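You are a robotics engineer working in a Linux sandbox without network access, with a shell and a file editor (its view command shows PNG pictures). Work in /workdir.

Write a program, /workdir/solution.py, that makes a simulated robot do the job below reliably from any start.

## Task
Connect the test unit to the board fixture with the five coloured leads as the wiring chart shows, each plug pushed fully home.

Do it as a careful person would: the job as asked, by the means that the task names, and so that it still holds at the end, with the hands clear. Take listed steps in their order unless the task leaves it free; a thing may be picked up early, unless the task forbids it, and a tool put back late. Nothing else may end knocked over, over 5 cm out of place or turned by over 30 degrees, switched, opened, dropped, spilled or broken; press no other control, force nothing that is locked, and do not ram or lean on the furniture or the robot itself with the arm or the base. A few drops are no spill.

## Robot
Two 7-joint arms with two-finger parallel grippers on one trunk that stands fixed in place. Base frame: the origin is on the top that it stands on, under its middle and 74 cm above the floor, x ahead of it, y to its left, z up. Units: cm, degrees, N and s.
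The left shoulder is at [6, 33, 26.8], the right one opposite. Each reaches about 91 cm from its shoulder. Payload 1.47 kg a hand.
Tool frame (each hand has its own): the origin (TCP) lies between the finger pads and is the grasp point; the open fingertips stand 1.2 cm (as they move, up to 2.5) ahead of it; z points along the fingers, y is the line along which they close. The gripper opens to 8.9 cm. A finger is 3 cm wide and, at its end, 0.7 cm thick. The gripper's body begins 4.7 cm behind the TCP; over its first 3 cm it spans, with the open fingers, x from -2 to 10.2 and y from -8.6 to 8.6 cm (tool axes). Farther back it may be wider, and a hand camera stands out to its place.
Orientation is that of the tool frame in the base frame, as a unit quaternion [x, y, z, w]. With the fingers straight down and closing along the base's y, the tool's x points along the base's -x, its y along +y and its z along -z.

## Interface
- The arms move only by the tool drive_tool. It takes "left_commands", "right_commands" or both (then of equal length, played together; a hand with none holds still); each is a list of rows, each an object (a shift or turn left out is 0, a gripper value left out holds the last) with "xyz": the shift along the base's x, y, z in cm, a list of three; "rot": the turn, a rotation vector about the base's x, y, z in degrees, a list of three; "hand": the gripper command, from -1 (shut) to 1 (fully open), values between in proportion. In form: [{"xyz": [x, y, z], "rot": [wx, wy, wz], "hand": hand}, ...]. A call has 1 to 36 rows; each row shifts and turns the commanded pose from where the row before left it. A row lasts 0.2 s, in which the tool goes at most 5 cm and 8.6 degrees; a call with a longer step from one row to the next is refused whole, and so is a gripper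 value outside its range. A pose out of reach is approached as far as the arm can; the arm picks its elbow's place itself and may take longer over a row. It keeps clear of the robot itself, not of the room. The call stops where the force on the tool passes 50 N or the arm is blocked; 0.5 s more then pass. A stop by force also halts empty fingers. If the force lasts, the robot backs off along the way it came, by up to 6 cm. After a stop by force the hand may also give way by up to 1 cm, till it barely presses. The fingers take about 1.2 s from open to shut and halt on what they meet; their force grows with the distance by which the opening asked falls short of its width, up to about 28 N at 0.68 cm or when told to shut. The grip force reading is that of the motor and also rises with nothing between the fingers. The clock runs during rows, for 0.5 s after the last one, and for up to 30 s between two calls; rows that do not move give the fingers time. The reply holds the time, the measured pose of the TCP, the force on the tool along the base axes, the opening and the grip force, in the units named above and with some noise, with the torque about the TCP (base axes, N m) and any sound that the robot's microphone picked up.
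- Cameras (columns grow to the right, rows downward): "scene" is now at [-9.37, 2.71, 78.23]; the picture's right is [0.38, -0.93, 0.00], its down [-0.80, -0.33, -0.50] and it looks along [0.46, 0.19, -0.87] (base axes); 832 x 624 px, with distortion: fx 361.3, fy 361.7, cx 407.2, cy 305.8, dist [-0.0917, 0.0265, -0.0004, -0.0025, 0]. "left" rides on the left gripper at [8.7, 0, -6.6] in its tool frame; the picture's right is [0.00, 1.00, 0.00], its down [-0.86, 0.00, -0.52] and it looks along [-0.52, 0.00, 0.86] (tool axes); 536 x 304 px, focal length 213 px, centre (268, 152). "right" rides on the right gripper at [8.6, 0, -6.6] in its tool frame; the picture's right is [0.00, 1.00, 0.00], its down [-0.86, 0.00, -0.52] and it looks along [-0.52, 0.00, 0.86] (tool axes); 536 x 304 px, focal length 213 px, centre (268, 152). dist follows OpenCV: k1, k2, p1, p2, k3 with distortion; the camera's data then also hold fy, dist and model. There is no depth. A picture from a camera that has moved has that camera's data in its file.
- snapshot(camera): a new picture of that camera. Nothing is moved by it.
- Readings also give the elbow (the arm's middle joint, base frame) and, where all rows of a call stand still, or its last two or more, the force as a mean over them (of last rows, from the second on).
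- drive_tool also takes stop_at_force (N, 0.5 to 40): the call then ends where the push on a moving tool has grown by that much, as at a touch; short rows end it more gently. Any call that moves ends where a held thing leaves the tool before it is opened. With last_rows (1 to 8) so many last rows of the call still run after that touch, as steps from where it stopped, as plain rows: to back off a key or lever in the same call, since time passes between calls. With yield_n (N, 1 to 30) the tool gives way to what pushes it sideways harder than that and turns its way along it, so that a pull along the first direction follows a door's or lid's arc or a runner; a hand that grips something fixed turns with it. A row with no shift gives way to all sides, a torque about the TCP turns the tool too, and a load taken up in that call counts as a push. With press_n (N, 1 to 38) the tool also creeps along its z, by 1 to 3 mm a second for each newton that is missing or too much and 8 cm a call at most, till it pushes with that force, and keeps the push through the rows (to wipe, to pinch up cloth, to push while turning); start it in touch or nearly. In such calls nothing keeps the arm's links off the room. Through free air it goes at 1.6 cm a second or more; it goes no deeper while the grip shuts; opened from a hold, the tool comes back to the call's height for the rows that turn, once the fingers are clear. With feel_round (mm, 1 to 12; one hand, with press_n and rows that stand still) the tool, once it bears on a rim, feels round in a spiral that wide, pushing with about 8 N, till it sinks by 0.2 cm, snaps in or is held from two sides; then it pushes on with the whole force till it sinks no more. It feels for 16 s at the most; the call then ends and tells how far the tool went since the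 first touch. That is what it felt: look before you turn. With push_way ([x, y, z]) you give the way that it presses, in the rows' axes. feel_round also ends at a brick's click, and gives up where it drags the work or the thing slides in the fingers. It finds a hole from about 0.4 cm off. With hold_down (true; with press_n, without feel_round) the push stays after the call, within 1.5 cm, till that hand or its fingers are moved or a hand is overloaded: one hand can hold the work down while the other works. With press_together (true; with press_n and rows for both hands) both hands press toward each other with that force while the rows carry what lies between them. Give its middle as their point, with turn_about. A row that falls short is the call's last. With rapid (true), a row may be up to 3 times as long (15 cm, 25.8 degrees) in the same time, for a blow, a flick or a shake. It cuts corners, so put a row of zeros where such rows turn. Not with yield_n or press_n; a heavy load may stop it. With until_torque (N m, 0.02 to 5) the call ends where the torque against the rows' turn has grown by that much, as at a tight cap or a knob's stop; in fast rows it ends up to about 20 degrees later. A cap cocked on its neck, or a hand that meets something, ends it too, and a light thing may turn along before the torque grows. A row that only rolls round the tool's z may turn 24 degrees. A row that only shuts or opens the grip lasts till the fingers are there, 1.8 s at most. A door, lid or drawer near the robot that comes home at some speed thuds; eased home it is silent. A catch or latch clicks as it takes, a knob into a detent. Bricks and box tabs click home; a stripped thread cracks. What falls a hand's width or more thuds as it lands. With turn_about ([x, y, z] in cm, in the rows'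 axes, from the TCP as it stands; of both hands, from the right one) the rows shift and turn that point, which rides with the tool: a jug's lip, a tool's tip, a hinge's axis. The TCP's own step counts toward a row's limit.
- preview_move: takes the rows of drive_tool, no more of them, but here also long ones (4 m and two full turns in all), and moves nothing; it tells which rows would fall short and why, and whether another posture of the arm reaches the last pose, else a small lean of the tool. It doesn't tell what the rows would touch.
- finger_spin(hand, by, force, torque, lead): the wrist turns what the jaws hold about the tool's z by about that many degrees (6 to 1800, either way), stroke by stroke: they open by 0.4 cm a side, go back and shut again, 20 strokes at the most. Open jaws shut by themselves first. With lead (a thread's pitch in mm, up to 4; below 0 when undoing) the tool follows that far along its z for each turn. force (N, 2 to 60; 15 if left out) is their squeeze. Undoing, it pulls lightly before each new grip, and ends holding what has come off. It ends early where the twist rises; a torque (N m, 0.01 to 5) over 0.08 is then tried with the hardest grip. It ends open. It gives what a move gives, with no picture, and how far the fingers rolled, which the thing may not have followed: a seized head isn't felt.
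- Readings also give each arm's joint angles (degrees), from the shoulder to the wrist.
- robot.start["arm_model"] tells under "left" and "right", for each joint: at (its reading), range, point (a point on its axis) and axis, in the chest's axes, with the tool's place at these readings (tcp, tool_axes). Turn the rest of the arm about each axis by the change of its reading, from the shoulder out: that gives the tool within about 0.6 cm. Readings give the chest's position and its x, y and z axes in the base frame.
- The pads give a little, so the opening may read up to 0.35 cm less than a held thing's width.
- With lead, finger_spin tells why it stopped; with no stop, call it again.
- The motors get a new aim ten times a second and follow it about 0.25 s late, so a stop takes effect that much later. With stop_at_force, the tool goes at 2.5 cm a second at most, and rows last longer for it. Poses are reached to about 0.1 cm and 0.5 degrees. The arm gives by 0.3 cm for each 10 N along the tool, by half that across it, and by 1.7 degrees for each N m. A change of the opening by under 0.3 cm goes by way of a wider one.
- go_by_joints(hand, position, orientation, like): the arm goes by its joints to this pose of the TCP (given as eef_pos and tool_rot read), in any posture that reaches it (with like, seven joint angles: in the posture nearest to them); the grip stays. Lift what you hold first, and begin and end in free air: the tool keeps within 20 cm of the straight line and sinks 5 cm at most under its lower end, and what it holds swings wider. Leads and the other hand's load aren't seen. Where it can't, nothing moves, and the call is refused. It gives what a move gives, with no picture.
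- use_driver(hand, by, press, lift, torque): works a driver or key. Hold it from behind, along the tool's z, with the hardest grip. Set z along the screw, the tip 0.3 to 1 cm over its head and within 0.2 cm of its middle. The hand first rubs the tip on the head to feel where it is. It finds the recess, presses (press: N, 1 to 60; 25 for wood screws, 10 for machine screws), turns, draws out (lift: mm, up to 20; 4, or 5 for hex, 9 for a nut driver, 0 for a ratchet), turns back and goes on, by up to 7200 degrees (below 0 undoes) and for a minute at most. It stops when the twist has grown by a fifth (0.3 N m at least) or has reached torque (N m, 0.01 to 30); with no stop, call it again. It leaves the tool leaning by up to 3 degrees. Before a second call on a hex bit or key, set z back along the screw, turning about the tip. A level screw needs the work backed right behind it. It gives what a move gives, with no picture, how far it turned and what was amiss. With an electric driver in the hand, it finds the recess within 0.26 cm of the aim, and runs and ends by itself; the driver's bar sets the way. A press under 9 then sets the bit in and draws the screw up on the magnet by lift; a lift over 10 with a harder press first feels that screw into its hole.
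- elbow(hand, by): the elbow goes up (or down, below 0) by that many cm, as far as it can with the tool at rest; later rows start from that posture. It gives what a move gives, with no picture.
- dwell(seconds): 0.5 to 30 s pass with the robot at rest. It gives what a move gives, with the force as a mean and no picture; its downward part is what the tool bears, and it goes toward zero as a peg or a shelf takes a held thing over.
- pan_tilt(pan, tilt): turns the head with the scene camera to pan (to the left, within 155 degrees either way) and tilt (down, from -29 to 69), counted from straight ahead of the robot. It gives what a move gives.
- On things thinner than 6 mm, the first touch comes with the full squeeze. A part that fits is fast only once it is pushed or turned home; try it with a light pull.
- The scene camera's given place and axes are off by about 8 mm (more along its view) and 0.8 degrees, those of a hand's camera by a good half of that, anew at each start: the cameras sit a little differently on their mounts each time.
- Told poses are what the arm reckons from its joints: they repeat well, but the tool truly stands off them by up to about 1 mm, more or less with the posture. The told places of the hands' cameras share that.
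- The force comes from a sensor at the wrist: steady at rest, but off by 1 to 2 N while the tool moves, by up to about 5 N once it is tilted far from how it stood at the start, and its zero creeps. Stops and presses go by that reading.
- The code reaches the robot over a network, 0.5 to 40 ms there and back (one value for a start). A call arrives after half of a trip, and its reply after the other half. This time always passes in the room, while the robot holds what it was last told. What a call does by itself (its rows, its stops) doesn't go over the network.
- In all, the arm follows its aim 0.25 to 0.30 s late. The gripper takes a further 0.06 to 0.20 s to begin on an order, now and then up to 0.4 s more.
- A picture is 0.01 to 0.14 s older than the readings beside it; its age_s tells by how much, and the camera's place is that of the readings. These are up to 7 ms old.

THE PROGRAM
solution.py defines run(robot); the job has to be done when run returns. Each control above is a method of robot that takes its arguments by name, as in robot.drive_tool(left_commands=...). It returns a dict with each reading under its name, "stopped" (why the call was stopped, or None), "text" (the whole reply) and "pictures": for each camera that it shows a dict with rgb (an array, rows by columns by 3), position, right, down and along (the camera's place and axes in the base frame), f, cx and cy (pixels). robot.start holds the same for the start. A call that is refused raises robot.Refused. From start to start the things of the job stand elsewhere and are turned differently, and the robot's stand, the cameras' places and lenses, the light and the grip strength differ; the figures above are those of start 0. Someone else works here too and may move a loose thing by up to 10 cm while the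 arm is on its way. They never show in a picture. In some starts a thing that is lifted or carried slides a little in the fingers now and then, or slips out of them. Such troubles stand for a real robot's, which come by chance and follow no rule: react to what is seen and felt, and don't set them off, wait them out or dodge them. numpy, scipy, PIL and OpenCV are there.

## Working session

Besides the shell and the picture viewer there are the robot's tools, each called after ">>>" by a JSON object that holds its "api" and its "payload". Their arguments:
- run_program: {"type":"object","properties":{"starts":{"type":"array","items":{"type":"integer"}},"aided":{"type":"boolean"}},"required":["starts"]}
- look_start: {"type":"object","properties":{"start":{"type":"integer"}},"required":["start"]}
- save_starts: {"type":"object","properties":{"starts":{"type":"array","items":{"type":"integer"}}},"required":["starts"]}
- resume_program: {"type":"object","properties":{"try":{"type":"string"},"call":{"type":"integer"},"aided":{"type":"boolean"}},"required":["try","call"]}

Start 0 reads:
t: 0.0
left_eef_pos: [39.88, 39.12, 33.83]
left_tool_rot: [0.0, 1.0, 0.0, -0.001]
left_wrist_force: [0.0, 0.0, 0.0]
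left_torque: [0.0, 0.0, 0.0]
left_opening: 8.89
left_finger_force: 0.1
left_joint angles: [-48.0, -30.6, 28.3, 123.3, 14.0, 84.5, 155.4]
left_elbow: [0.5, 23.19, 54.4]
right_eef_pos: [46.21, -1.33, 32.88]
right_tool_rot: [0.0, 1.0, 0.0, -0.001]
right_wrist_force: [0.0, 0.0, 0.0]
right_torque: [0.0, 0.0, 0.0]
right_opening: 8.89
right_finger_force: 0.1
right_joint angles: [29.7, 6.7, 9.2, 92.5, -1.0, 81.0, -141.0]
right_elbow: [13.01, -28.02, 55.28]
chest position: [-0.01, 0.02, 26.79]
chest axes: [[1.0, 0.0, 0.0], [0.0, 1.0, 0.0], [0.0, 0.0, 1.0]]
head pan, tilt: [22.3, 60.2]
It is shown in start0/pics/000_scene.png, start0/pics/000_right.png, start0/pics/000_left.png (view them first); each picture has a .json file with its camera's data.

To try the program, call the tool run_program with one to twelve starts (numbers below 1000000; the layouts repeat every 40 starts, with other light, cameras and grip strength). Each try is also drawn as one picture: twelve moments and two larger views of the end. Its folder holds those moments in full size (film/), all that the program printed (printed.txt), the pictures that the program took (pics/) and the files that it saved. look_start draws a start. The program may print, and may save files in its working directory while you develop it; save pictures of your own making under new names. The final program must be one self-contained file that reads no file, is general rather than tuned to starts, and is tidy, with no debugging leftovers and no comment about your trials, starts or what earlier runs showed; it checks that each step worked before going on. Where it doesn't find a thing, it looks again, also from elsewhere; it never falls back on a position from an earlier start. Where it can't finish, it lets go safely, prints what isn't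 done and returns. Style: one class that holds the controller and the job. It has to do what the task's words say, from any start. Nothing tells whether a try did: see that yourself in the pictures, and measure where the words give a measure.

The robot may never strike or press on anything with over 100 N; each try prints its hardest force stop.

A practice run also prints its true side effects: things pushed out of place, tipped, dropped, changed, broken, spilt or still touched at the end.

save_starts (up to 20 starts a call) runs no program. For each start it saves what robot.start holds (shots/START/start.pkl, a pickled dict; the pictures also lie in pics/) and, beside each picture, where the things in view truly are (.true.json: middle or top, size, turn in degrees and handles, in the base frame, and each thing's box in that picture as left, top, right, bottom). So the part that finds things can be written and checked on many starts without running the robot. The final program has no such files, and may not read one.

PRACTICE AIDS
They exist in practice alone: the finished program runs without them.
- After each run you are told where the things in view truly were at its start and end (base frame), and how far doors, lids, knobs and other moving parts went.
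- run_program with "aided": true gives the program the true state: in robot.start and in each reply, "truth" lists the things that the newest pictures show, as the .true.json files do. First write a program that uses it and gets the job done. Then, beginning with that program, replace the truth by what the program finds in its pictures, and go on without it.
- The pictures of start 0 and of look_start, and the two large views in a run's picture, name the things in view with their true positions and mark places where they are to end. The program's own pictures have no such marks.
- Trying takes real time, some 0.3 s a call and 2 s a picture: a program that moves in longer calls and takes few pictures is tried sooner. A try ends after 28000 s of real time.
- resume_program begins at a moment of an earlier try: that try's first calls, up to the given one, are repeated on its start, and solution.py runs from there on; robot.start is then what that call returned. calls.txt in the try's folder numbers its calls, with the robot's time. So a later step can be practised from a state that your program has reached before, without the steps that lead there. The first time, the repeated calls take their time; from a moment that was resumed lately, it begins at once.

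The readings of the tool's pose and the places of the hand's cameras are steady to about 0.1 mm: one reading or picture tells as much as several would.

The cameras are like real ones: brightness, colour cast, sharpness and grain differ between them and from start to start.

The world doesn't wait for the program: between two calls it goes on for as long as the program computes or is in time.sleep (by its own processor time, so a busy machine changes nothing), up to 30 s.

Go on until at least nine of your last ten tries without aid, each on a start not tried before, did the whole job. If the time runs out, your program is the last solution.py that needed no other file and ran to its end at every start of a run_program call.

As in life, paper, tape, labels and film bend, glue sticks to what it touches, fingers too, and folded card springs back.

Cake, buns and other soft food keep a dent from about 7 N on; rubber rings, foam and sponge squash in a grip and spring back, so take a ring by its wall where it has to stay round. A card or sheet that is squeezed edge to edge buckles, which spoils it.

```bash
cd /workdir; ls -laR . | head -50; for f in start0/pics/*.json; do echo $f; cat $f; echo; done; nproc; free -g; python3 -c "import numpy, scipy, cv2, PIL; print(numpy.__version__, scipy.__version__, cv2.__version__, PIL.__version__)"
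```

```text
.:
total 16
drwxr-xr-x  4 agent agent 4096 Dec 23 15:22 .
drwxr-xr-x 22 root  root  4096 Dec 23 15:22 ..
drwxr-xr-x  2 agent agent 4096 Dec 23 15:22 pics
drwxr-xr-x  3 agent agent 4096 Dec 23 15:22 start0

./pics:
total 8
drwxr-xr-x 2 agent agent 4096 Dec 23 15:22 .
drwxr-xr-x 4 agent agent 4096 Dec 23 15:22 ..

./start0:
total 12
drwxr-xr-x 3 agent agent 4096 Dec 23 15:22 .
drwxr-xr-x 4 agent agent 4096 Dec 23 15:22 ..
drwxr-xr-x 2 agent agent 4096 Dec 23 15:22 pics

./start0/pics:
total 1104
drwxr-xr-x 2 agent agent   4096 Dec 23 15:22 .
drwxr-xr-x 3 agent agent   4096 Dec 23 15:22 ..
-rw-r--r-- 1 agent agent    192 Jan  1  1970 000_left.json
-rw-r--r-- 1 agent agent 243095 Jan  1  1970 000_left.png
-rw-r--r-- 1 agent agent    191 Jan  1  1970 000_right.json
-rw-r--r-- 1 agent agent 204133 Jan  1  1970 000_right.png
-rw-r--r-- 1 agent agent    271 Jan  1  1970 000_scene.json
-rw-r--r-- 1 agent agent 656089 Jan  1  1970 000_scene.png
start0/pics/000_left.json
{"position": [31.27, 39.11, 40.47], "right": [0.0008, 1.0, 0.0013], "down": [0.8571, -0.0013, 0.5151], "along": [0.5151, 0.0007, -0.8571], "f": 212.9, "cx": 268.0, "cy": 152.0, "age_s": 0.018}
start0/pics/000_right.json
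{"position": [37.6, -1.37, 39.42], "right": [0.0009, 1.0, 0.0012], "down": [0.8576, -0.0014, 0.5144], "along": [0.5144, 0.0005, -0.8576], "f": 212.9, "cx": 268.0, "cy": 152.0, "age_s": 0.043}
start0/pics/000_scene.json
{"position": [-9.37, 2.71, 78.23], "right": [0.3788, -0.9255, 0.0], "down": [-0.8031, -0.3287, -0.497], "along": [0.46, 0.1883, -0.8677], "f": 361.3, "cx": 407.2, "cy": 305.8, "fy": 361.7, "dist": [-0.0917, 0.0265, -0.0004, -0.0025, 0], "model": "radial", "age_s": 0.023}
2
               total        used        free      shared  buff/cache   available
Mem:               3           0           3           0           0           3
Swap:              0           0           0
2.3.5 1.16.1 4.12.0 12.3.0
```

View /workdir/start0/pics/000_scene.png

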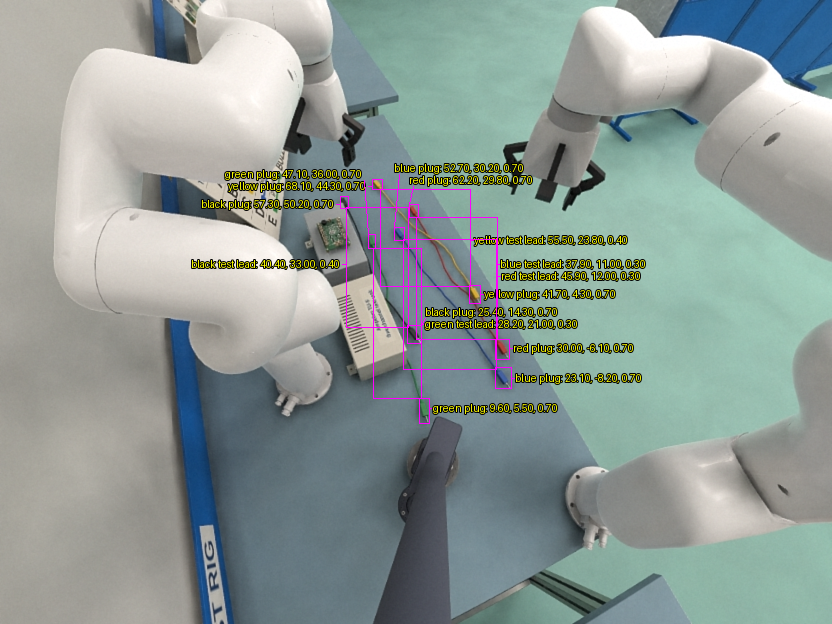

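View /workdir/start0/pics/000_right.png

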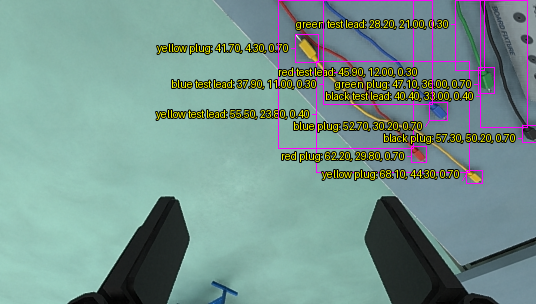

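View /workdir/start0/pics/000_left.png

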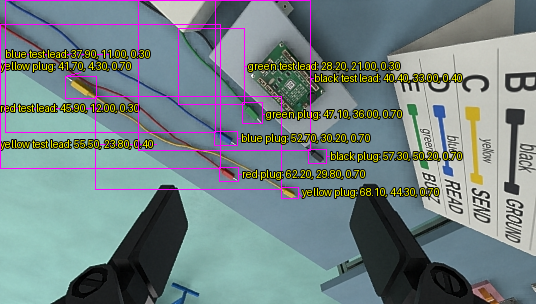

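>>> {"api": "save_starts", "payload": {"starts": [0,1,2,3,4,5,6,7,8,9,10,11,12,13,14,15,16,17,18,19]}}

```text
shots/0: start.pkl, pics/000_scene.true.json, pics/000_right.true.json, pics/000_left.true.json
shots/1: start.pkl, pics/000_scene.true.json, pics/000_right.true.json, pics/000_left.true.json
shots/2: start.pkl, pics/000_scene.true.json, pics/000_right.true.json, pics/000_left.true.json
shots/3: start.pkl, pics/000_scene.true.json, pics/000_right.true.json, pics/000_left.true.json
shots/4: start.pkl, pics/000_scene.true.json, pics/000_right.true.json, pics/000_left.true.json
shots/5: start.pkl, pics/000_scene.true.json, pics/000_right.true.json, pics/000_left.true.json
shots/6: start.pkl, pics/000_scene.true.json, pics/000_right.true.json, pics/000_left.true.json
shots/7: start.pkl, pics/000_scene.true.json, pics/000_right.true.json, pics/000_left.true.json
shots/8: start.pkl, pics/000_scene.true.json, pics/000_right.true.json, pics/000_left.true.json
shots/9: start.pkl, pics/000_scene.true.json, pics/000_right.true.json, pics/000_left.true.json
shots/10: start.pkl, pics/000_scene.true.json, pics/000_right.true.json, pics/000_left.true.json
shots/11: start.pkl, pics/000_scene.true.json, pics/000_right.true.json, pics/000_left.true.json
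shots/12: start.pkl, pics/000_scene.true.json, pics/000_right.true.json, pics/000_left.true.json
shots/13: start.pkl, pics/000_scene.true.json, pics/000_right.true.json, pics/000_left.true.json
shots/14: start.pkl, pics/000_scene.true.json, pics/000_right.true.json, pics/000_left.true.json
shots/15: start.pkl, pics/000_scene.true.json, pics/000_right.true.json, pics/000_left.true.json
shots/16: start.pkl, pics/000_scene.true.json, pics/000_right.true.json, pics/000_left.true.json
shots/17: start.pkl, pics/000_scene.true.json, pics/000_right.true.json, pics/000_left.true.json
shots/18: start.pkl, pics/000_scene.true.json, pics/000_right.true.json, pics/000_left.true.json
shots/19: start.pkl, pics/000_scene.true.json, pics/000_right.true.json, pics/000_left.true.json
```

>>> {"api": "look_start", "payload": {"start": 1}}

```text
t: 0.0
left_eef_pos: [38.9, 50.94, 30.87]
left_tool_rot: [0.0, 1.0, 0.0, 0.0]
left_wrist_force: [0.0, 0.0, 0.0]
left_torque: [0.0, 0.0, 0.0]
left_opening: 8.87
left_finger_force: 0.0
left_joint angles: [-42.9, -20.9, 12.0, 123.9, 4.4, 76.5, 147.3]
left_elbow: [2.6, 28.41, 56.01]
right_eef_pos: [46.27, 1.52, 32.6]
right_tool_rot: [0.001, 1.0, 0.0, 0.0]
right_wrist_force: [0.0, 0.0, 0.0]
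right_torque: [0.0, 0.0, 0.0]
right_opening: 8.87
right_finger_force: 0.0
right_joint angles: [32.4, 10.5, 9.3, 88.2, -1.7, 81.5, -138.2]
right_elbow: [14.29, -26.71, 54.7]
chest position: [-0.03, 0.01, 26.8]
chest axes: [[1.0, 0.0, 0.0], [0.0, 1.0, 0.0], [0.0, 0.0, 1.0]]
head pan, tilt: [9.7, 59.5]
pictures: runs/002_start1/pics/000_scene.png, runs/002_start1/pics/000_right.png, runs/002_start1/pics/000_left.png
```

```bash
cd /workdir; ls -R shots/0; cat shots/0/pics/000_scene.true.json; echo; python3 -c "
import pickle
d=pickle.load(open('shots/0/start.pkl','rb'))
for k,v in d.items():
    if k=='pictures':
        for c,p in v.items(): print(c,{a:(b if a!='rgb' else b.shape) for a,b in p.items()})
    else: print(k,':',v)
"
```

```text
shots/0:
pics
start.pkl

shots/0/pics:
000_left.json
000_left.png
000_left.true.json
000_right.json
000_right.png
000_right.true.json
000_scene.json
000_scene.png
000_scene.true.json
{"time_s": 0.0, "things": [{"name": "yellow test lead", "centre": [55.5, 23.8, 0.4], "corners": [[43.5, 6.1, 0.7], [43.5, 6.1, 0.7], [66.6, 42.3, 0.7], [66.6, 42.3, 0.7]], "top_z": 0.7, "box": [380, 189, 470, 286]}, {"name": "yellow plug", "centre": [41.7, 4.3, 0.7], "size": [1.3, 1.3, 5.4], "yaw": 128.0, "tilt": 90, "foot_top_z": [0.0, 1.3], "box": [469, 285, 480, 303]}, {"name": "yellow plug", "centre": [68.1, 44.3, 0.7], "size": [1.3, 1.3, 5.4], "yaw": 60.0, "tilt": 90, "foot_top_z": [0.0, 1.3], "box": [372, 179, 382, 189]}, {"name": "red test lead", "centre": [45.9, 12.0, 0.3], "corners": [[31.7, -4.3, 0.7], [31.7, -4.3, 0.7], [60.5, 28.0, 0.7], [60.5, 28.0, 0.7]], "top_z": 0.7, "box": [416, 217, 497, 339]}, {"name": "red plug", "centre": [30.0, -6.1, 0.7], "size": [1.3, 1.3, 5.4], "yaw": 46.0, "tilt": 90, "foot_top_z": [0.0, 1.3], "box": [495, 339,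 509, 359]}, {"name": "red plug", "centre": [62.2, 29.8, 0.7], "size": [1.3, 1.3, 5.4], "yaw": 31.0, "tilt": 90, "foot_top_z": [0.0, 1.3], "box": [409, 204, 418, 217]}, {"name": "green test lead", "centre": [28.2, 21.0, 0.3], "corners": [[11.5, 7.1, 0.7], [45.2, 34.4, 0.7], [45.2, 34.4, 0.7], [11.5, 7.1, 0.7]], "top_z": 0.7, "box": [373, 248, 421, 398]}, {"name": "green plug", "centre": [9.6, 5.5, 0.7], "size": [1.3, 1.3, 5.4], "yaw": 41.0, "tilt": 90, "foot_top_z": [0.0, 1.3], "box": [419, 398, 429, 423]}, {"name": "green plug", "centre": [47.1, 36.0, 0.7], "size": [1.3, 1.3, 5.4], "yaw": 33.0, "tilt": 90, "foot_top_z": [0.0, 1.3], "box": [368, 234, 375, 248]}, {"name": "black test lead", "centre": [40.4, 33.0, 0.4], "corners": [[26.7, 16.4, 0.7], [26.7, 16.4, 0.7], [55.7, 48.3, 0.7], [55.7, 48.3, 0.7]], "top_z": 0.7, "box": [346, 207, 408, 327]}, {"name": "black plug", "centre": [25.4, 14.3, 0.7], "size": [1.3, 1.3, 5.4], "yaw": 61.0, "tilt": 90, "foot_top_z": [0.0, 1.3], "box": [407, 325, 421, 343]}, {"name": "black plug", "centre": [57.3, 50.2, 0.7], "size": [1.3, 1.3, 5.4], "yaw": 39.0, "tilt": 90, "foot_top_z": [0.0, 1.3], "box": [340, 196, 348, 208]}, {"name": "blue test lead", "centre": [37.9, 11.0, 0.3], "corners": [[24.6, -6.2, 0.7], [24.6, -6.2, 0.7], [51.2, 28.2, 0.7], [51.2, 28.2, 0.7]], "top_z": 0.7, "box": [403, 239, 496, 369]}, {"name": "blue plug", "centre": [23.1, -8.2, 0.7], "size": [1.3, 1.3, 5.4], "yaw": 25.0, "tilt": 90, "foot_top_z": [0.0, 1.3], "box": [495, 367, 511, 388]}, {"name": "blue plug", "centre": [52.7, 30.2, 0.7], "size": [1.3, 1.3, 5.4], "yaw": 55.0, "tilt": 90, "foot_top_z": [0.0, 1.3], "box": [394, 227, 404, 240]}]}
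stopped : None
text : t: 0.0
left_eef_pos: [39.88, 39.12, 33.83]
left_tool_rot: [0.0, 1.0, 0.0, -0.001]
left_wrist_force: [0.0, 0.0, 0.0]
left_torque: [0.0, 0.0, 0.0]
left_opening: 8.89
left_finger_force: 0.1
left_joint angles: [-48.0, -30.6, 28.3, 123.3, 14.0, 84.5, 155.4]
left_elbow: [0.5, 23.19, 54.4]
right_eef_pos: [46.21, -1.33, 32.88]
right_tool_rot: [0.0, 1.0, 0.0, -0.001]
right_wrist_force: [0.0, 0.0, 0.0]
right_torque: [0.0, 0.0, 0.0]
right_opening: 8.89
right_finger_force: 0.1
right_joint angles: [29.7, 6.7, 9.2, 92.5, -1.0, 81.0, -141.0]
right_elbow: [13.01, -28.02, 55.28]
chest position: [-0.01, 0.02, 26.79]
chest axes: [[1.0, 0.0, 0.0], [0.0, 1.0, 0.0], [0.0, 0.0, 1.0]]
head pan, tilt: [22.3, 60.2]
t : 0.0
left_eef_pos : [39.88, 39.12, 33.83]
left_tool_rot : [0.0, 1.0, 0.0, -0.001]
left_wrist_force : [0.0, 0.0, 0.0]
left_torque : [0.0, 0.0, 0.0]
left_opening : 8.89
left_finger_force : 0.1
left_joint angles : [-48.0, -30.6, 28.3, 123.3, 14.0, 84.5, 155.4]
left_elbow : [0.5, 23.19, 54.4]
right_eef_pos : [46.21, -1.33, 32.88]
right_tool_rot : [0.0, 1.0, 0.0, -0.001]
right_wrist_force : [0.0, 0.0, 0.0]
right_torque : [0.0, 0.0, 0.0]
right_opening : 8.89
right_finger_force : 0.1
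right_joint angles : [29.7, 6.7, 9.2, 92.5, -1.0, 81.0, -141.0]
right_elbow : [13.01, -28.02, 55.28]
chest position : [-0.01, 0.02, 26.79]
chest axes : [[1.0, 0.0, 0.0], [0.0, 1.0, 0.0], [0.0, 0.0, 1.0]]
head pan, tilt : [22.3, 60.2]
scene {'position': array([-9.37,  2.71, 78.23]), 'right': array([ 0.3788, -0.9255,  0.    ]), 'down': array([-0.8031, -0.3287, -0.497 ]), 'along': array([ 0.46  ,  0.1883, -0.8677]), 'f': 361.3, 'cx': 407.2, 'cy': 305.8, 'fy': 361.7, 'dist': array([-0.0917,  0.0265, -0.0004, -0.0025,  0.    ]), 'model': 'radial', 'age_s': 0.023, 'rgb': (624, 832, 3)}
right {'position': array([37.6 , -1.37, 39.42]), 'right': array([9.0e-04, 1.0e+00, 1.2e-03]), 'down': array([ 0.8576, -0.0014,  0.5144]), 'along': array([ 5.144e-01,  5.000e-04, -8.576e-01]), 'f': 212.9, 'cx': 268.0, 'cy': 152.0, 'age_s': 0.043, 'rgb': (304, 536, 3)}
left {'position': array([31.27, 39.11, 40.47]), 'right': array([8.0e-04, 1.0e+00, 1.3e-03]), 'down': array([ 0.8571, -0.0013,  0.5151]), 'along': array([ 5.151e-01,  7.000e-04, -8.571e-01]), 'f': 212.9, 'cx': 268.0, 'cy': 152.0, 'age_s': 0.018, 'rgb': (304, 536, 3)}
arm_model : {'left': {'at': [-48.04, -30.62, 28.3, 123.29, 13.99, 84.45, 155.45], 'range': [[-175.0, 175.0], [-116.0, 118.0], [-175.0, 175.0], [-3.0, 181.0], [-175.0, 175.0], [-95.0, 178.0], [-175.0, 175.0]], 'point': [[6.0, 33.0, 0.0], [6.0, 33.0, 0.0], [-3.98, 21.9, 25.22], [0.53, 23.2, 27.57], [32.98, 35.97, 31.72], [32.98, 35.97, 31.72], [39.88, 39.13, 22.01]], 'axis': [[0.0, 0.0, -1.0], [-0.7436, 0.6686, 0.0], [0.3405, 0.3788, -0.8606], [-0.3819, 0.8921, 0.2415], [-0.9051, -0.4139, 0.0975], [-0.4158, 0.9095, 0.0009], [0.0011, -0.0005, 1.0]], 'slides': [False, False, False, False, False, False, False], 'tcp': [39.87, 39.14, 7.03], 'tool_axes': [[-1.0, -0.0003, 0.0011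], [-0.0003, 1.0, 0.0005], [-0.0011, 0.0005, -1.0]]}, 'right': {'at': [29.68, 6.66, 9.18, 92.47, -1.01, 81.02, -141.03], 'range': [[-175.0, 175.0], [-116.0, 118.0], [-175.0, 175.0], [-3.0, 181.0], [-175.0, 175.0], [-95.0, 178.0], [-175.0, 175.0]], 'point': [[6.0, -33.0, 0.0], [6.0, -33.0, 0.0], [8.95, -31.32, 29.11], [13.01, -28.04, 28.5], [40.35, -6.12, 30.77], [40.35, -6.12, 30.77], [46.24, -1.34, 21.06]], 'axis': [[0.0, 0.0, 1.0], [-0.4952, 0.8688, 0.0], [0.1008, 0.0575, 0.9932], [-0.6265, 0.7792, 0.0185], [0.7678, 0.621, -0.1573], [-0.6287, 0.7776, 0.0011], [-0.0016, 0.0001, -1.0]], 'slides': [False, False, False, False, False, False, False], 'tcp': [46.22, -1.34, 6.08], 'tool_axes': [[-1.0, 0.0003, 0.0016], [0.0003, 1.0, 0.0001], [-0.0016, 0.0001, -1.0]]}}
```

>>> {"api": "save_starts", "payload": {"starts": [20,21,22,23,24,25,26,27,28,29]}}

```text
shots/20: start.pkl, pics/000_scene.true.json, pics/000_right.true.json, pics/000_left.true.json
shots/21: start.pkl, pics/000_scene.true.json, pics/000_right.true.json, pics/000_left.true.json
shots/22: start.pkl, pics/000_scene.true.json, pics/000_right.true.json, pics/000_left.true.json
shots/23: start.pkl, pics/000_scene.true.json, pics/000_right.true.json, pics/000_left.true.json
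shots/24: start.pkl, pics/000_scene.true.json, pics/000_right.true.json, pics/000_left.true.json
shots/25: start.pkl, pics/000_scene.true.json, pics/000_right.true.json, pics/000_left.true.json
shots/26: start.pkl, pics/000_scene.true.json, pics/000_right.true.json, pics/000_left.true.json
shots/27: start.pkl, pics/000_scene.true.json, pics/000_right.true.json, pics/000_left.true.json
shots/28: start.pkl, pics/000_scene.true.json, pics/000_right.true.json, pics/000_left.true.json
shots/29: start.pkl, pics/000_scene.true.json, pics/000_right.true.json, pics/000_left.true.json
```

View /workdir/runs/002_start1/pics/000_scene.png

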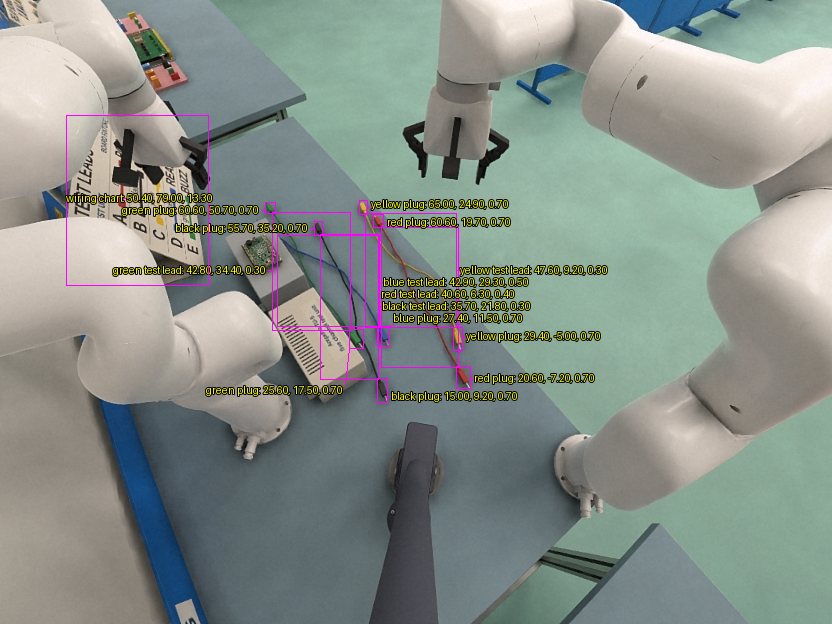

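```bash
cd /workdir; mkdir -p dev view; cat > dev/sheet.py <<'E'
import sys, cv2, numpy as np
def sheet(files, out, cols, scale=1.0, labels=None, crop=None):
    ims=[]
    for i,f in enumerate(files):
        im=cv2.imread(f) if isinstance(f,str) else f.copy()
        if crop: im=im[crop[1]:crop[3],crop[0]:crop[2]]
        im=cv2.resize(im,None,fx=scale,fy=scale,interpolation=cv2.INTER_AREA if scale<1 else cv2.INTER_CUBIC)
        if labels: cv2.putText(im,str(labels[i]),(3,16),0,0.55,(0,0,255),2)
        ims.append(im)
    h=max(i.shape[0] for i in ims); w=max(i.shape[1] for i in ims)
    rows=(len(ims)+cols-1)//cols
    S=np.zeros((rows*h,cols*w,3),np.uint8)
    for i,im in enumerate(ims):
        S[(i//cols)*h:(i//cols)*h+im.shape[0],(i%cols)*w:(i%cols)*w+im.shape[1]]=im
    cv2.imwrite(out,S)
E
python3 -c "
import sys; sys.path.insert(0,'dev')
from sheet import *
sheet([f'shots/{i}/pics/000_scene.png' for i in range(12)],'view/s0.png',4,0.6,list(range(12)))
sheet([f'shots/{i}/pics/000_scene.png' for i in range(12,24)],'view/s1.png',4,0.6,list(range(12,24)))
"
python3 - <<'E'
import json,collections
names=collections.Counter()
for i in range(30):
    seen={}
    for c in ['scene','left','right']:
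        for t in json.load(open(f'/workdir/shots/{i}/pics/000_{c}.true.json'))['things']:
            names[t['name']]+=1
            if 'plug' not in t['name'] and 'lead' not in t['name']: seen[t['name']]={k:v for k,v in t.items() if k not in('box','name')}
    print(i,seen)
print(names)
E
```

```text
0 {}
1 {'wiring chart': {'centre': [50.4, 79.0, 13.3], 'size': [42.0, 19.3, 26.5], 'yaw': 32.0, 'tilt': 0, 'foot_top_z': [0.0, 26.5]}}
2 {'wiring chart': {'centre': [40.9, 74.2, 13.3], 'size': [42.0, 19.3, 26.5], 'yaw': 34.0, 'tilt': 0, 'foot_top_z': [0.0, 26.5]}}
3 {'wiring chart': {'centre': [44.0, 70.7, 13.3], 'size': [42.0, 19.3, 26.5], 'yaw': 35.0, 'tilt': 0, 'foot_top_z': [0.0, 26.5]}}
4 {'wiring chart': {'centre': [50.2, 71.1, 13.3], 'size': [42.0, 19.3, 26.5], 'yaw': 31.0, 'tilt': 0, 'foot_top_z': [0.0, 26.5]}}
5 {}
6 {'wiring chart': {'centre': [42.0, 67.2, 13.3], 'size': [42.0, 19.3, 26.5], 'yaw': 31.0, 'tilt': 0, 'foot_top_z': [0.0, 26.5]}}
7 {'wiring chart': {'centre': [41.6, 69.7, 13.3], 'size': [42.0, 19.3, 26.5], 'yaw': 27.0, 'tilt': 0, 'foot_top_z': [0.0, 26.5]}}
8 {'wiring chart': {'centre': [48.6, 77.9, 13.3], 'size': [42.0, 19.3, 26.5], 'yaw': 37.0, 'tilt': 0, 'foot_top_z': [0.0, 26.5]}}
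9 {'wiring chart': {'centre': [36.5, 62.0, 13.3], 'size': [42.0, 19.3, 26.5], 'yaw': 33.0, 'tilt': 0, 'foot_top_z': [0.0, 26.5]}}
10 {'wiring chart': {'centre': [43.4, 64.0, 13.3], 'size': [42.0, 19.3, 26.5], 'yaw': 31.0, 'tilt': 0, 'foot_top_z': [0.0, 26.5]}}
11 {'wiring chart': {'centre': [32.0, 62.8, 13.3], 'size': [42.0, 19.3, 26.5], 'yaw': 18.0, 'tilt': 0, 'foot_top_z': [0.0, 26.5]}}
12 {'wiring chart': {'centre': [40.4, 72.3, 13.3], 'size': [42.0, 19.3, 26.5], 'yaw': 36.0, 'tilt': 0, 'foot_top_z': [0.0, 26.5]}}
13 {'wiring chart': {'centre': [47.6, 74.7, 13.3], 'size': [42.0, 19.3, 26.5], 'yaw': 34.0, 'tilt': 0, 'foot_top_z': [0.0, 26.5]}}
14 {'wiring chart': {'centre': [31.5, 65.4, 13.3], 'size': [42.0, 19.3, 26.5], 'yaw': 24.0, 'tilt': 0, 'foot_top_z': [0.0, 26.5]}}
15 {'wiring chart': {'centre': [40.6, 72.0, 13.3], 'size': [42.0, 19.3, 26.5], 'yaw': 21.0, 'tilt': 0, 'foot_top_z': [0.0, 26.5]}}
16 {'wiring chart': {'centre': [48.7, 78.1, 13.3], 'size': [42.0, 19.3, 26.5], 'yaw': 38.0, 'tilt': 0, 'foot_top_z': [0.0, 26.5]}}
17 {'wiring chart': {'centre': [43.0, 72.2, 13.3], 'size': [42.0, 19.3, 26.5], 'yaw': 31.0, 'tilt': 0, 'foot_top_z': [0.0, 26.5]}}
18 {}
19 {'wiring chart': {'centre': [37.4, 72.7, 13.3], 'size': [42.0, 19.3, 26.5], 'yaw': 33.0, 'tilt': 0, 'foot_top_z': [0.0, 26.5]}}
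20 {'wiring chart': {'centre': [44.0, 82.1, 13.3], 'size': [42.0, 19.3, 26.5], 'yaw': 31.0, 'tilt': 0, 'foot_top_z': [0.0, 26.5]}}
21 {'wiring chart': {'centre': [46.8, 72.8, 13.3], 'size': [42.0, 19.3, 26.5], 'yaw': 23.0, 'tilt': 0, 'foot_top_z': [0.0, 26.5]}}
22 {'wiring chart': {'centre': [42.4, 66.7, 13.3], 'size': [42.0, 19.3, 26.5], 'yaw': 32.0, 'tilt': 0, 'foot_top_z': [0.0, 26.5]}}
23 {}
24 {}
25 {}
26 {'wiring chart': {'centre': [49.3, 78.1, 13.3], 'size': [42.0, 19.3, 26.5], 'yaw': 38.0, 'tilt': 0, 'foot_top_z': [0.0, 26.5]}}
27 {'wiring chart': {'centre': [45.3, 70.5, 13.3], 'size': [42.0, 19.3, 26.5], 'yaw': 33.0, 'tilt': 0, 'foot_top_z': [0.0, 26.5]}}
28 {'wiring chart': {'centre': [43.0, 76.6, 13.3], 'size': [42.0, 19.3, 26.5], 'yaw': 38.0, 'tilt': 0, 'foot_top_z': [0.0, 26.5]}}
29 {'wiring chart': {'centre': [37.4, 73.6, 13.3], 'size': [42.0, 19.3, 26.5], 'yaw': 30.0, 'tilt': 0, 'foot_top_z': [0.0, 26.5]}}
Counter({'yellow plug': 180, 'red plug': 180, 'green plug': 180, 'black plug': 180, 'blue plug': 180, 'yellow test lead': 90, 'red test lead': 90, 'green test lead': 90, 'black test lead': 90, 'blue test lead': 90, 'wiring chart': 72})
```

View /workdir/view/s0.png

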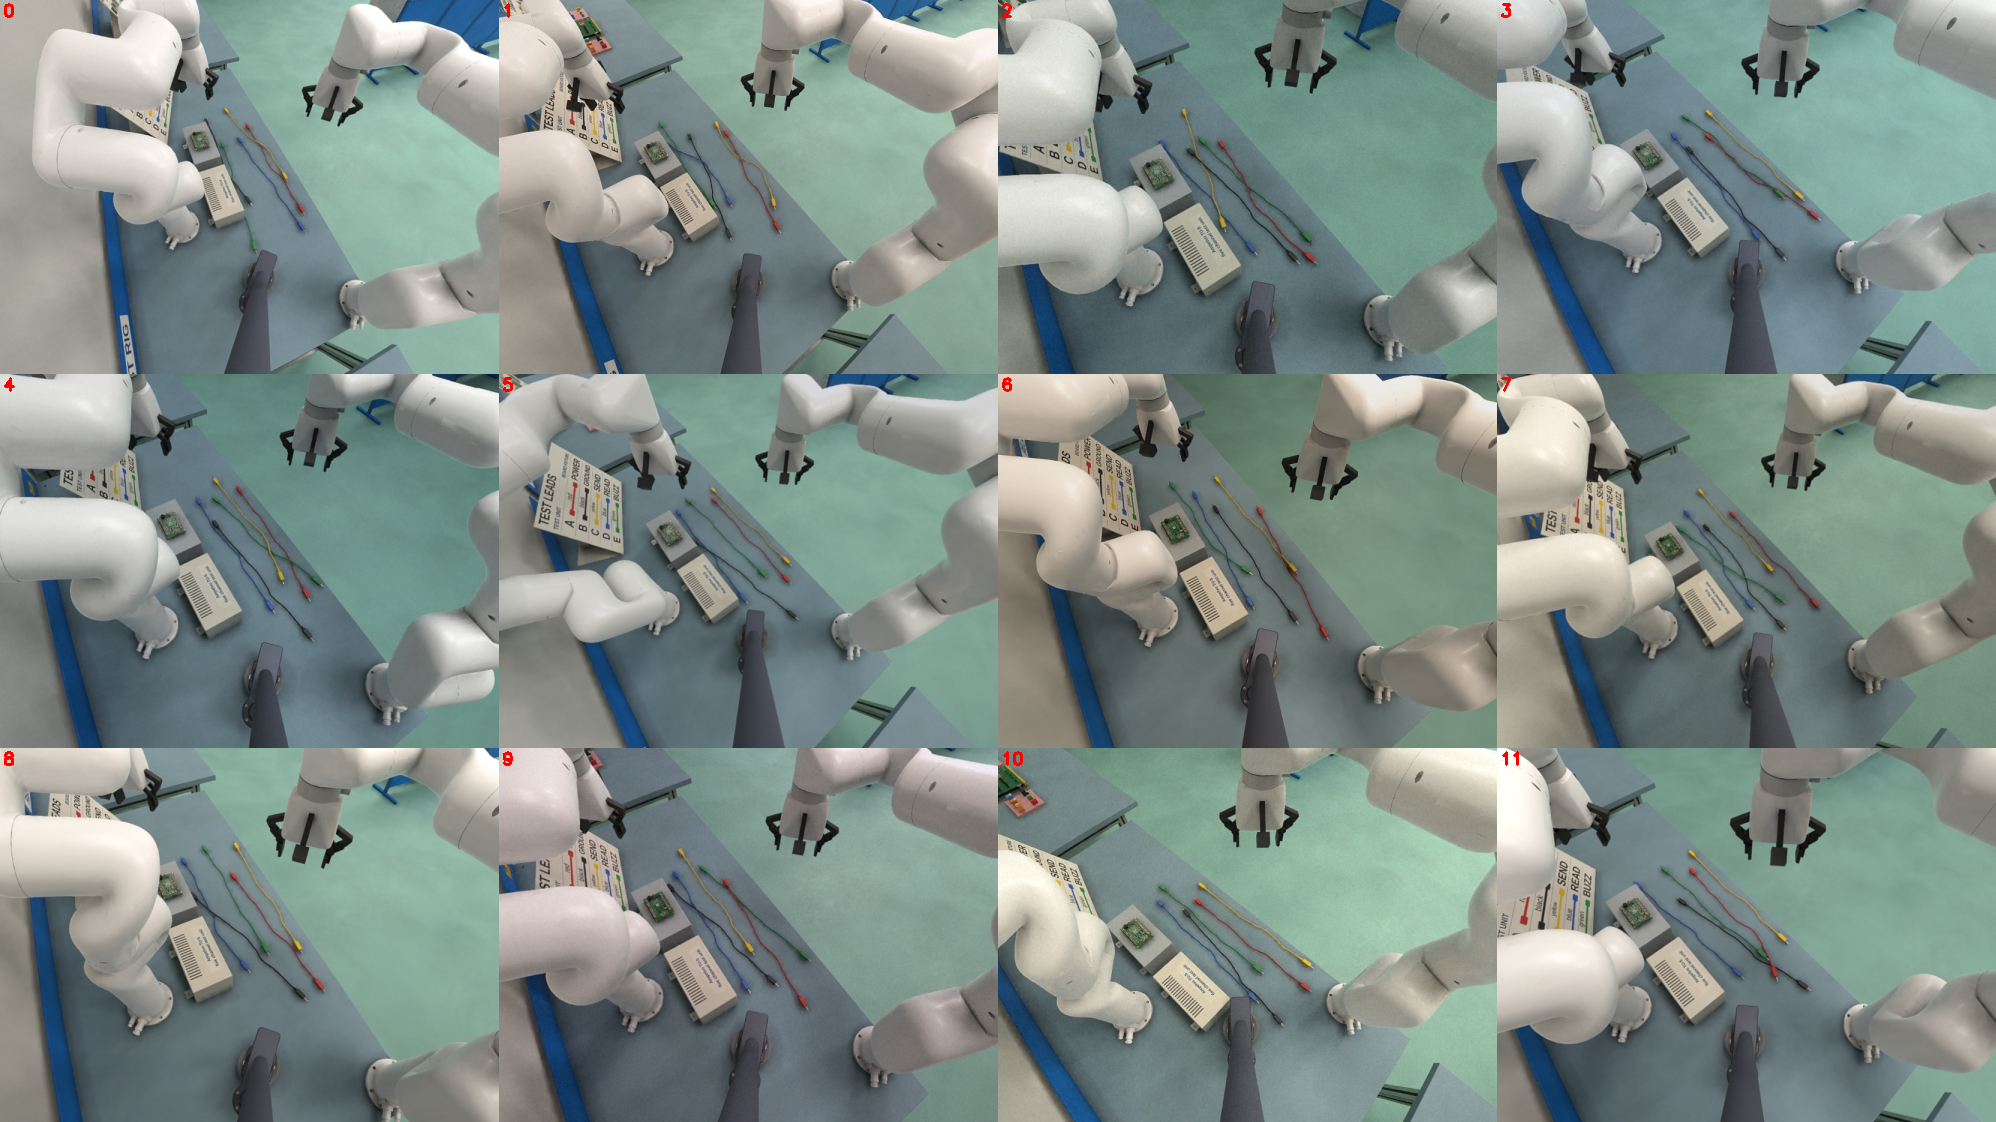

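```bash
cd /workdir; python3 -c "
import sys; sys.path.insert(0,'dev')
from sheet import *
sheet([f'shots/{i}/pics/000_left.png' for i in range(16)],'view/l0.png',4,0.9,list(range(16)))
sheet([f'shots/{i}/pics/000_left.png' for i in range(16,30)],'view/l1.png',4,0.9,list(range(16,30)))
sheet([f'shots/{i}/pics/000_right.png' for i in range(16)],'view/r0.png',4,0.9,list(range(16)))
"
```

```text
(no output)
```

View /workdir/view/l0.png

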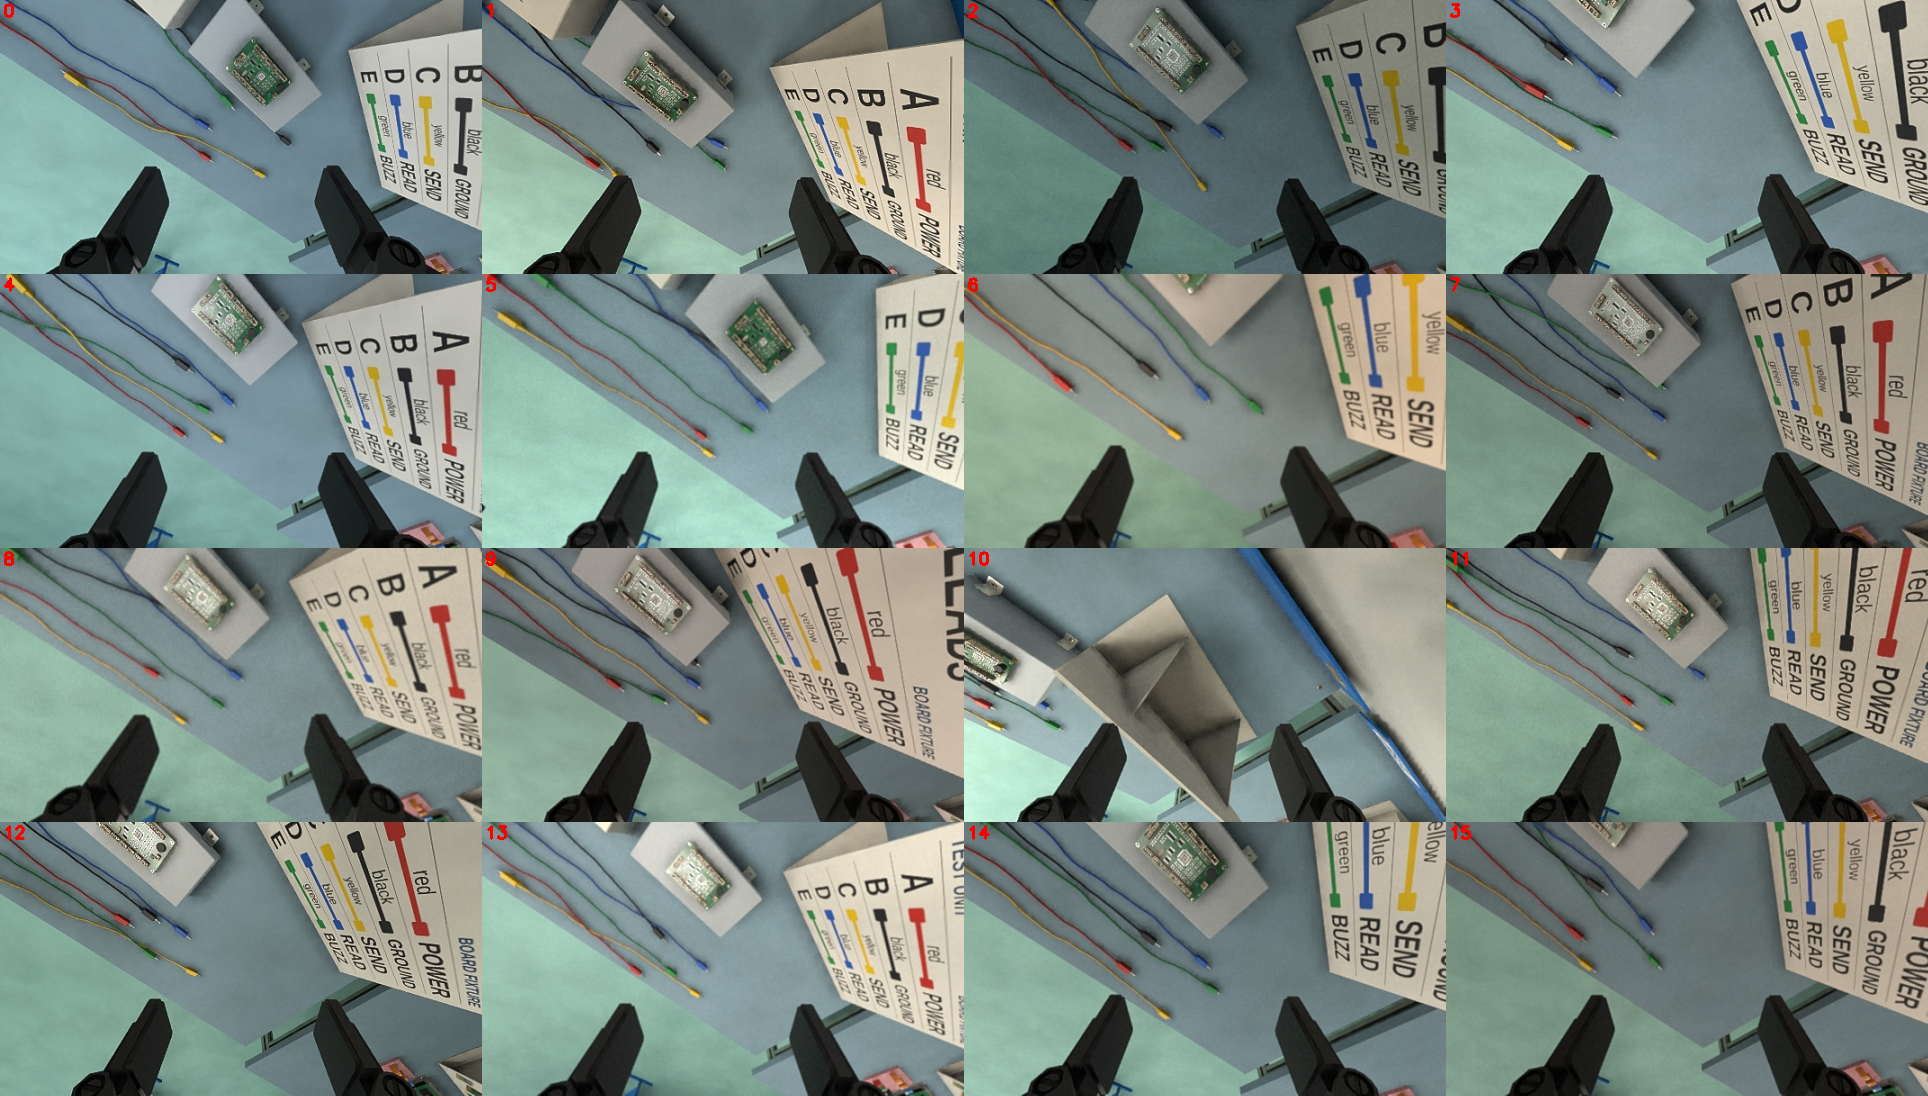

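View /workdir/view/r0.png

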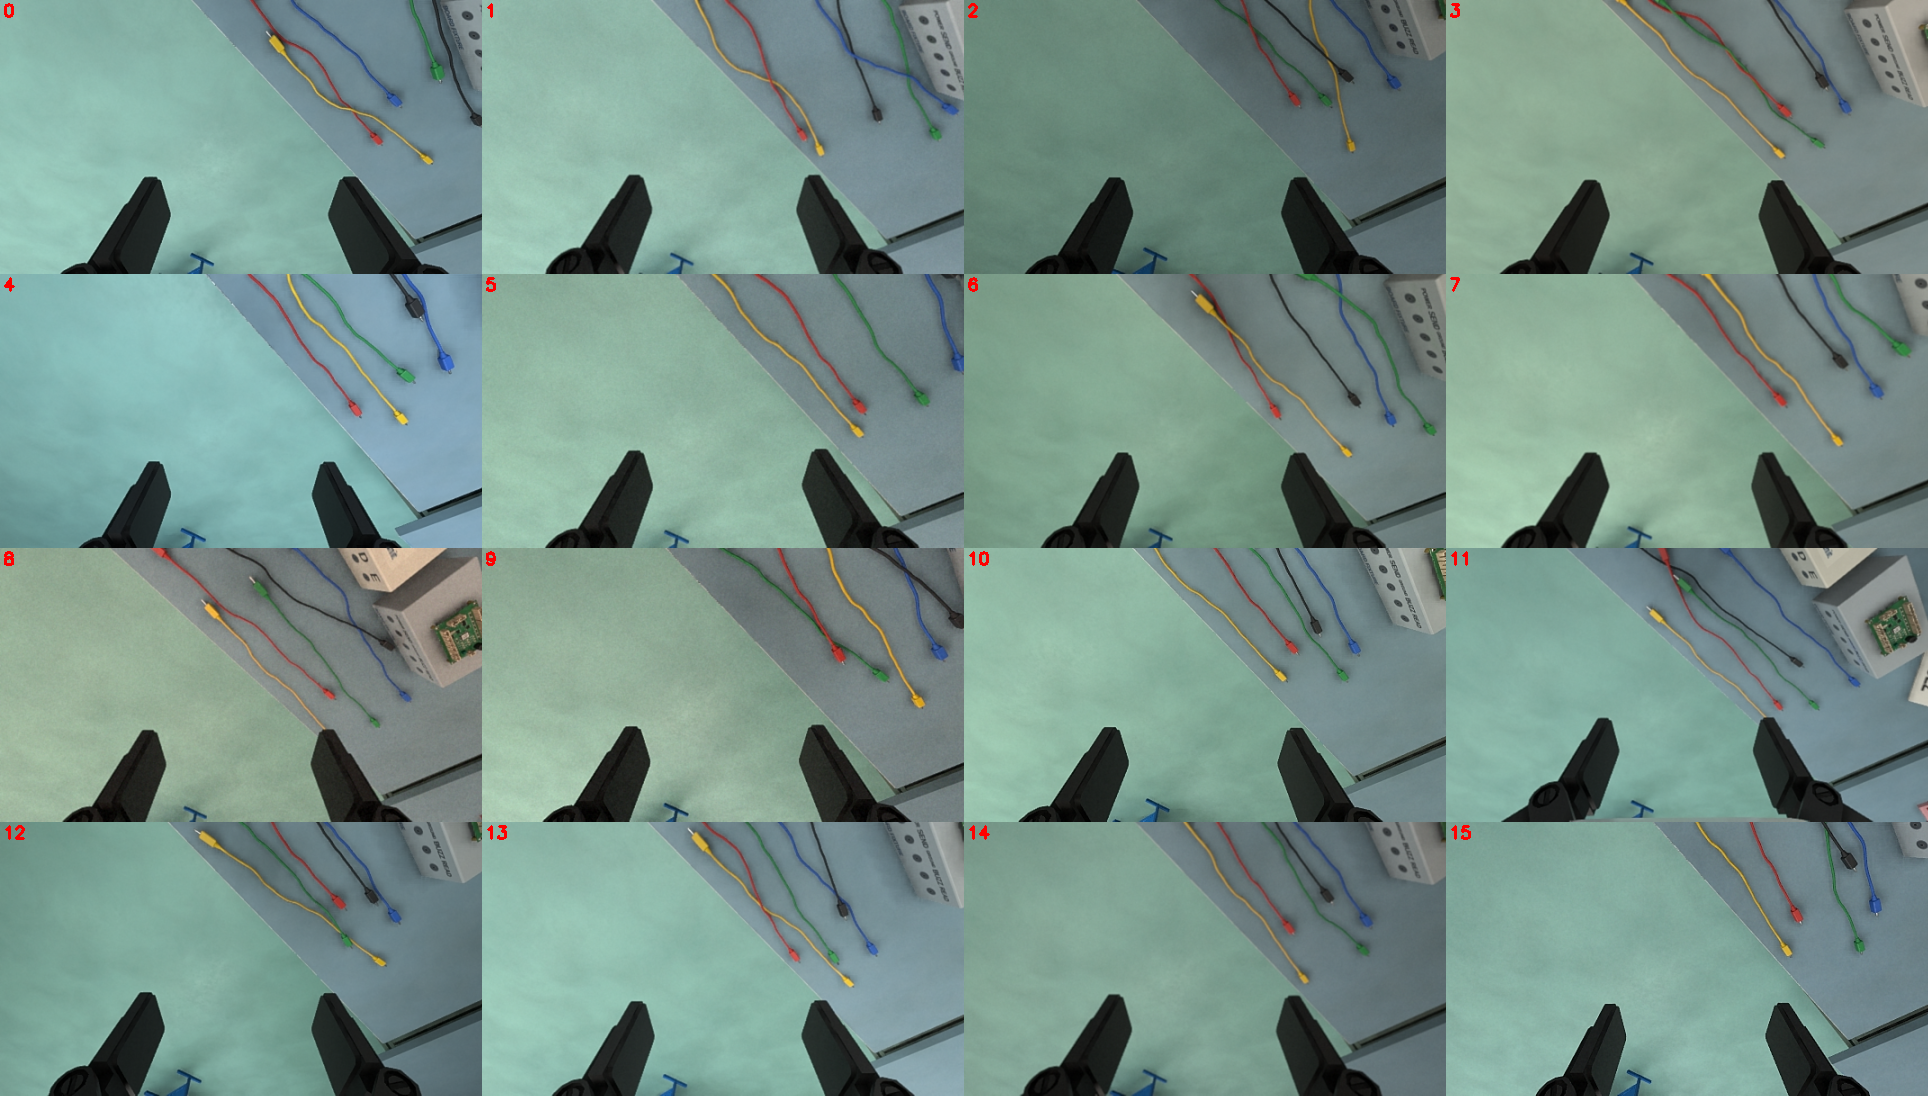

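```bash
cd /workdir; cat > dev/geo.py <<'E'
import numpy as np, cv2, json, pickle
def load(path):
    p=json.load(open(path[:-4]+'.json'))
    for k in ('position','right','down','along','dist'):
        if k in p: p[k]=np.array(p[k],float)
    p['rgb']=cv2.imread(path)[:,:,::-1].copy()
    return p
def project(p,X):
    X=np.asarray(X,float); d=X-p['position']
    x=d@p['right']; y=d@p['down']; z=d@p['along']
    x=x/z; y=y/z
    if 'dist' in p:
        k1,k2,p1,p2,k3=p['dist']; r2=x*x+y*y
        s=1+k1*r2+k2*r2*r2+k3*r2**3
        x,y=x*s+2*p1*x*y+p2*(r2+2*x*x), y*s+p1*(r2+2*y*y)+2*p2*x*y
    return np.stack([p['cx']+p['f']*x,p['cy']+p.get('fy',p['f'])*y],-1)
def ray(p,uv):
    uv=np.asarray(uv,float).reshape(-1,1,2)
    K=np.array([[p['f'],0,p['cx']],[0,p.get('fy',p['f']),p['cy']],[0,0,1]])
    n=cv2.undistortPoints(uv,K,p.get('dist',np.zeros(5))).reshape(-1,2)
    d=n[:,:1]*p['right']+n[:,1:]*p['down']+p['along']
    return d/np.linalg.norm(d,axis=1,keepdims=True)
def onz(p,uv,z):
    d=ray(p,uv); t=(z-p['position'][2])/d[:,2]
    return p['position']+d*t[:,None]
def ortho(p,o,u,v,w,h,res):
    a,b=np.meshgrid(np.arange(int(w/res))*res,np.arange(int(h/res))*res)
    X=np.asarray(o,float)+a[...,None]*np.asarray(u,float)+b[...,None]*np.asarray(v,float)
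    m=project(p,X).astype(np.float32)
    return cv2.remap(p['rgb'],m[...,0],m[...,1],cv2.INTER_CUBIC)
E
python3 - <<'E'
import sys; sys.path.insert(0,'/workdir/dev')
from geo import *
from sheet import sheet
ims=[]
for s,z in [(0,0),(5,0),(5,8)]:
    p=load(f'/workdir/shots/{s}/pics/000_scene.png')
    im=ortho(p,[85,85,z],[0,-1,0],[-1,0,0],120,100,0.18)[:,:,::-1].copy()
    for x in range(-10,90,10):
        r=int((85-x)/0.18); cv2.line(im,(0,r),(im.shape[1],r),(255,255,255),1); cv2.putText(im,str(x),(0,r),0,.4,(0,0,255))
    for y in range(-30,90,10):
        c=int((85-y)/0.18); cv2.line(im,(c,0),(c,im.shape[0]),(255,255,255),1); cv2.putText(im,str(y),(c,10),0,.4,(0,0,255))
    ims.append(im)
sheet(ims,'/workdir/view/a.png',3)
E
```

```text
(no output)
```

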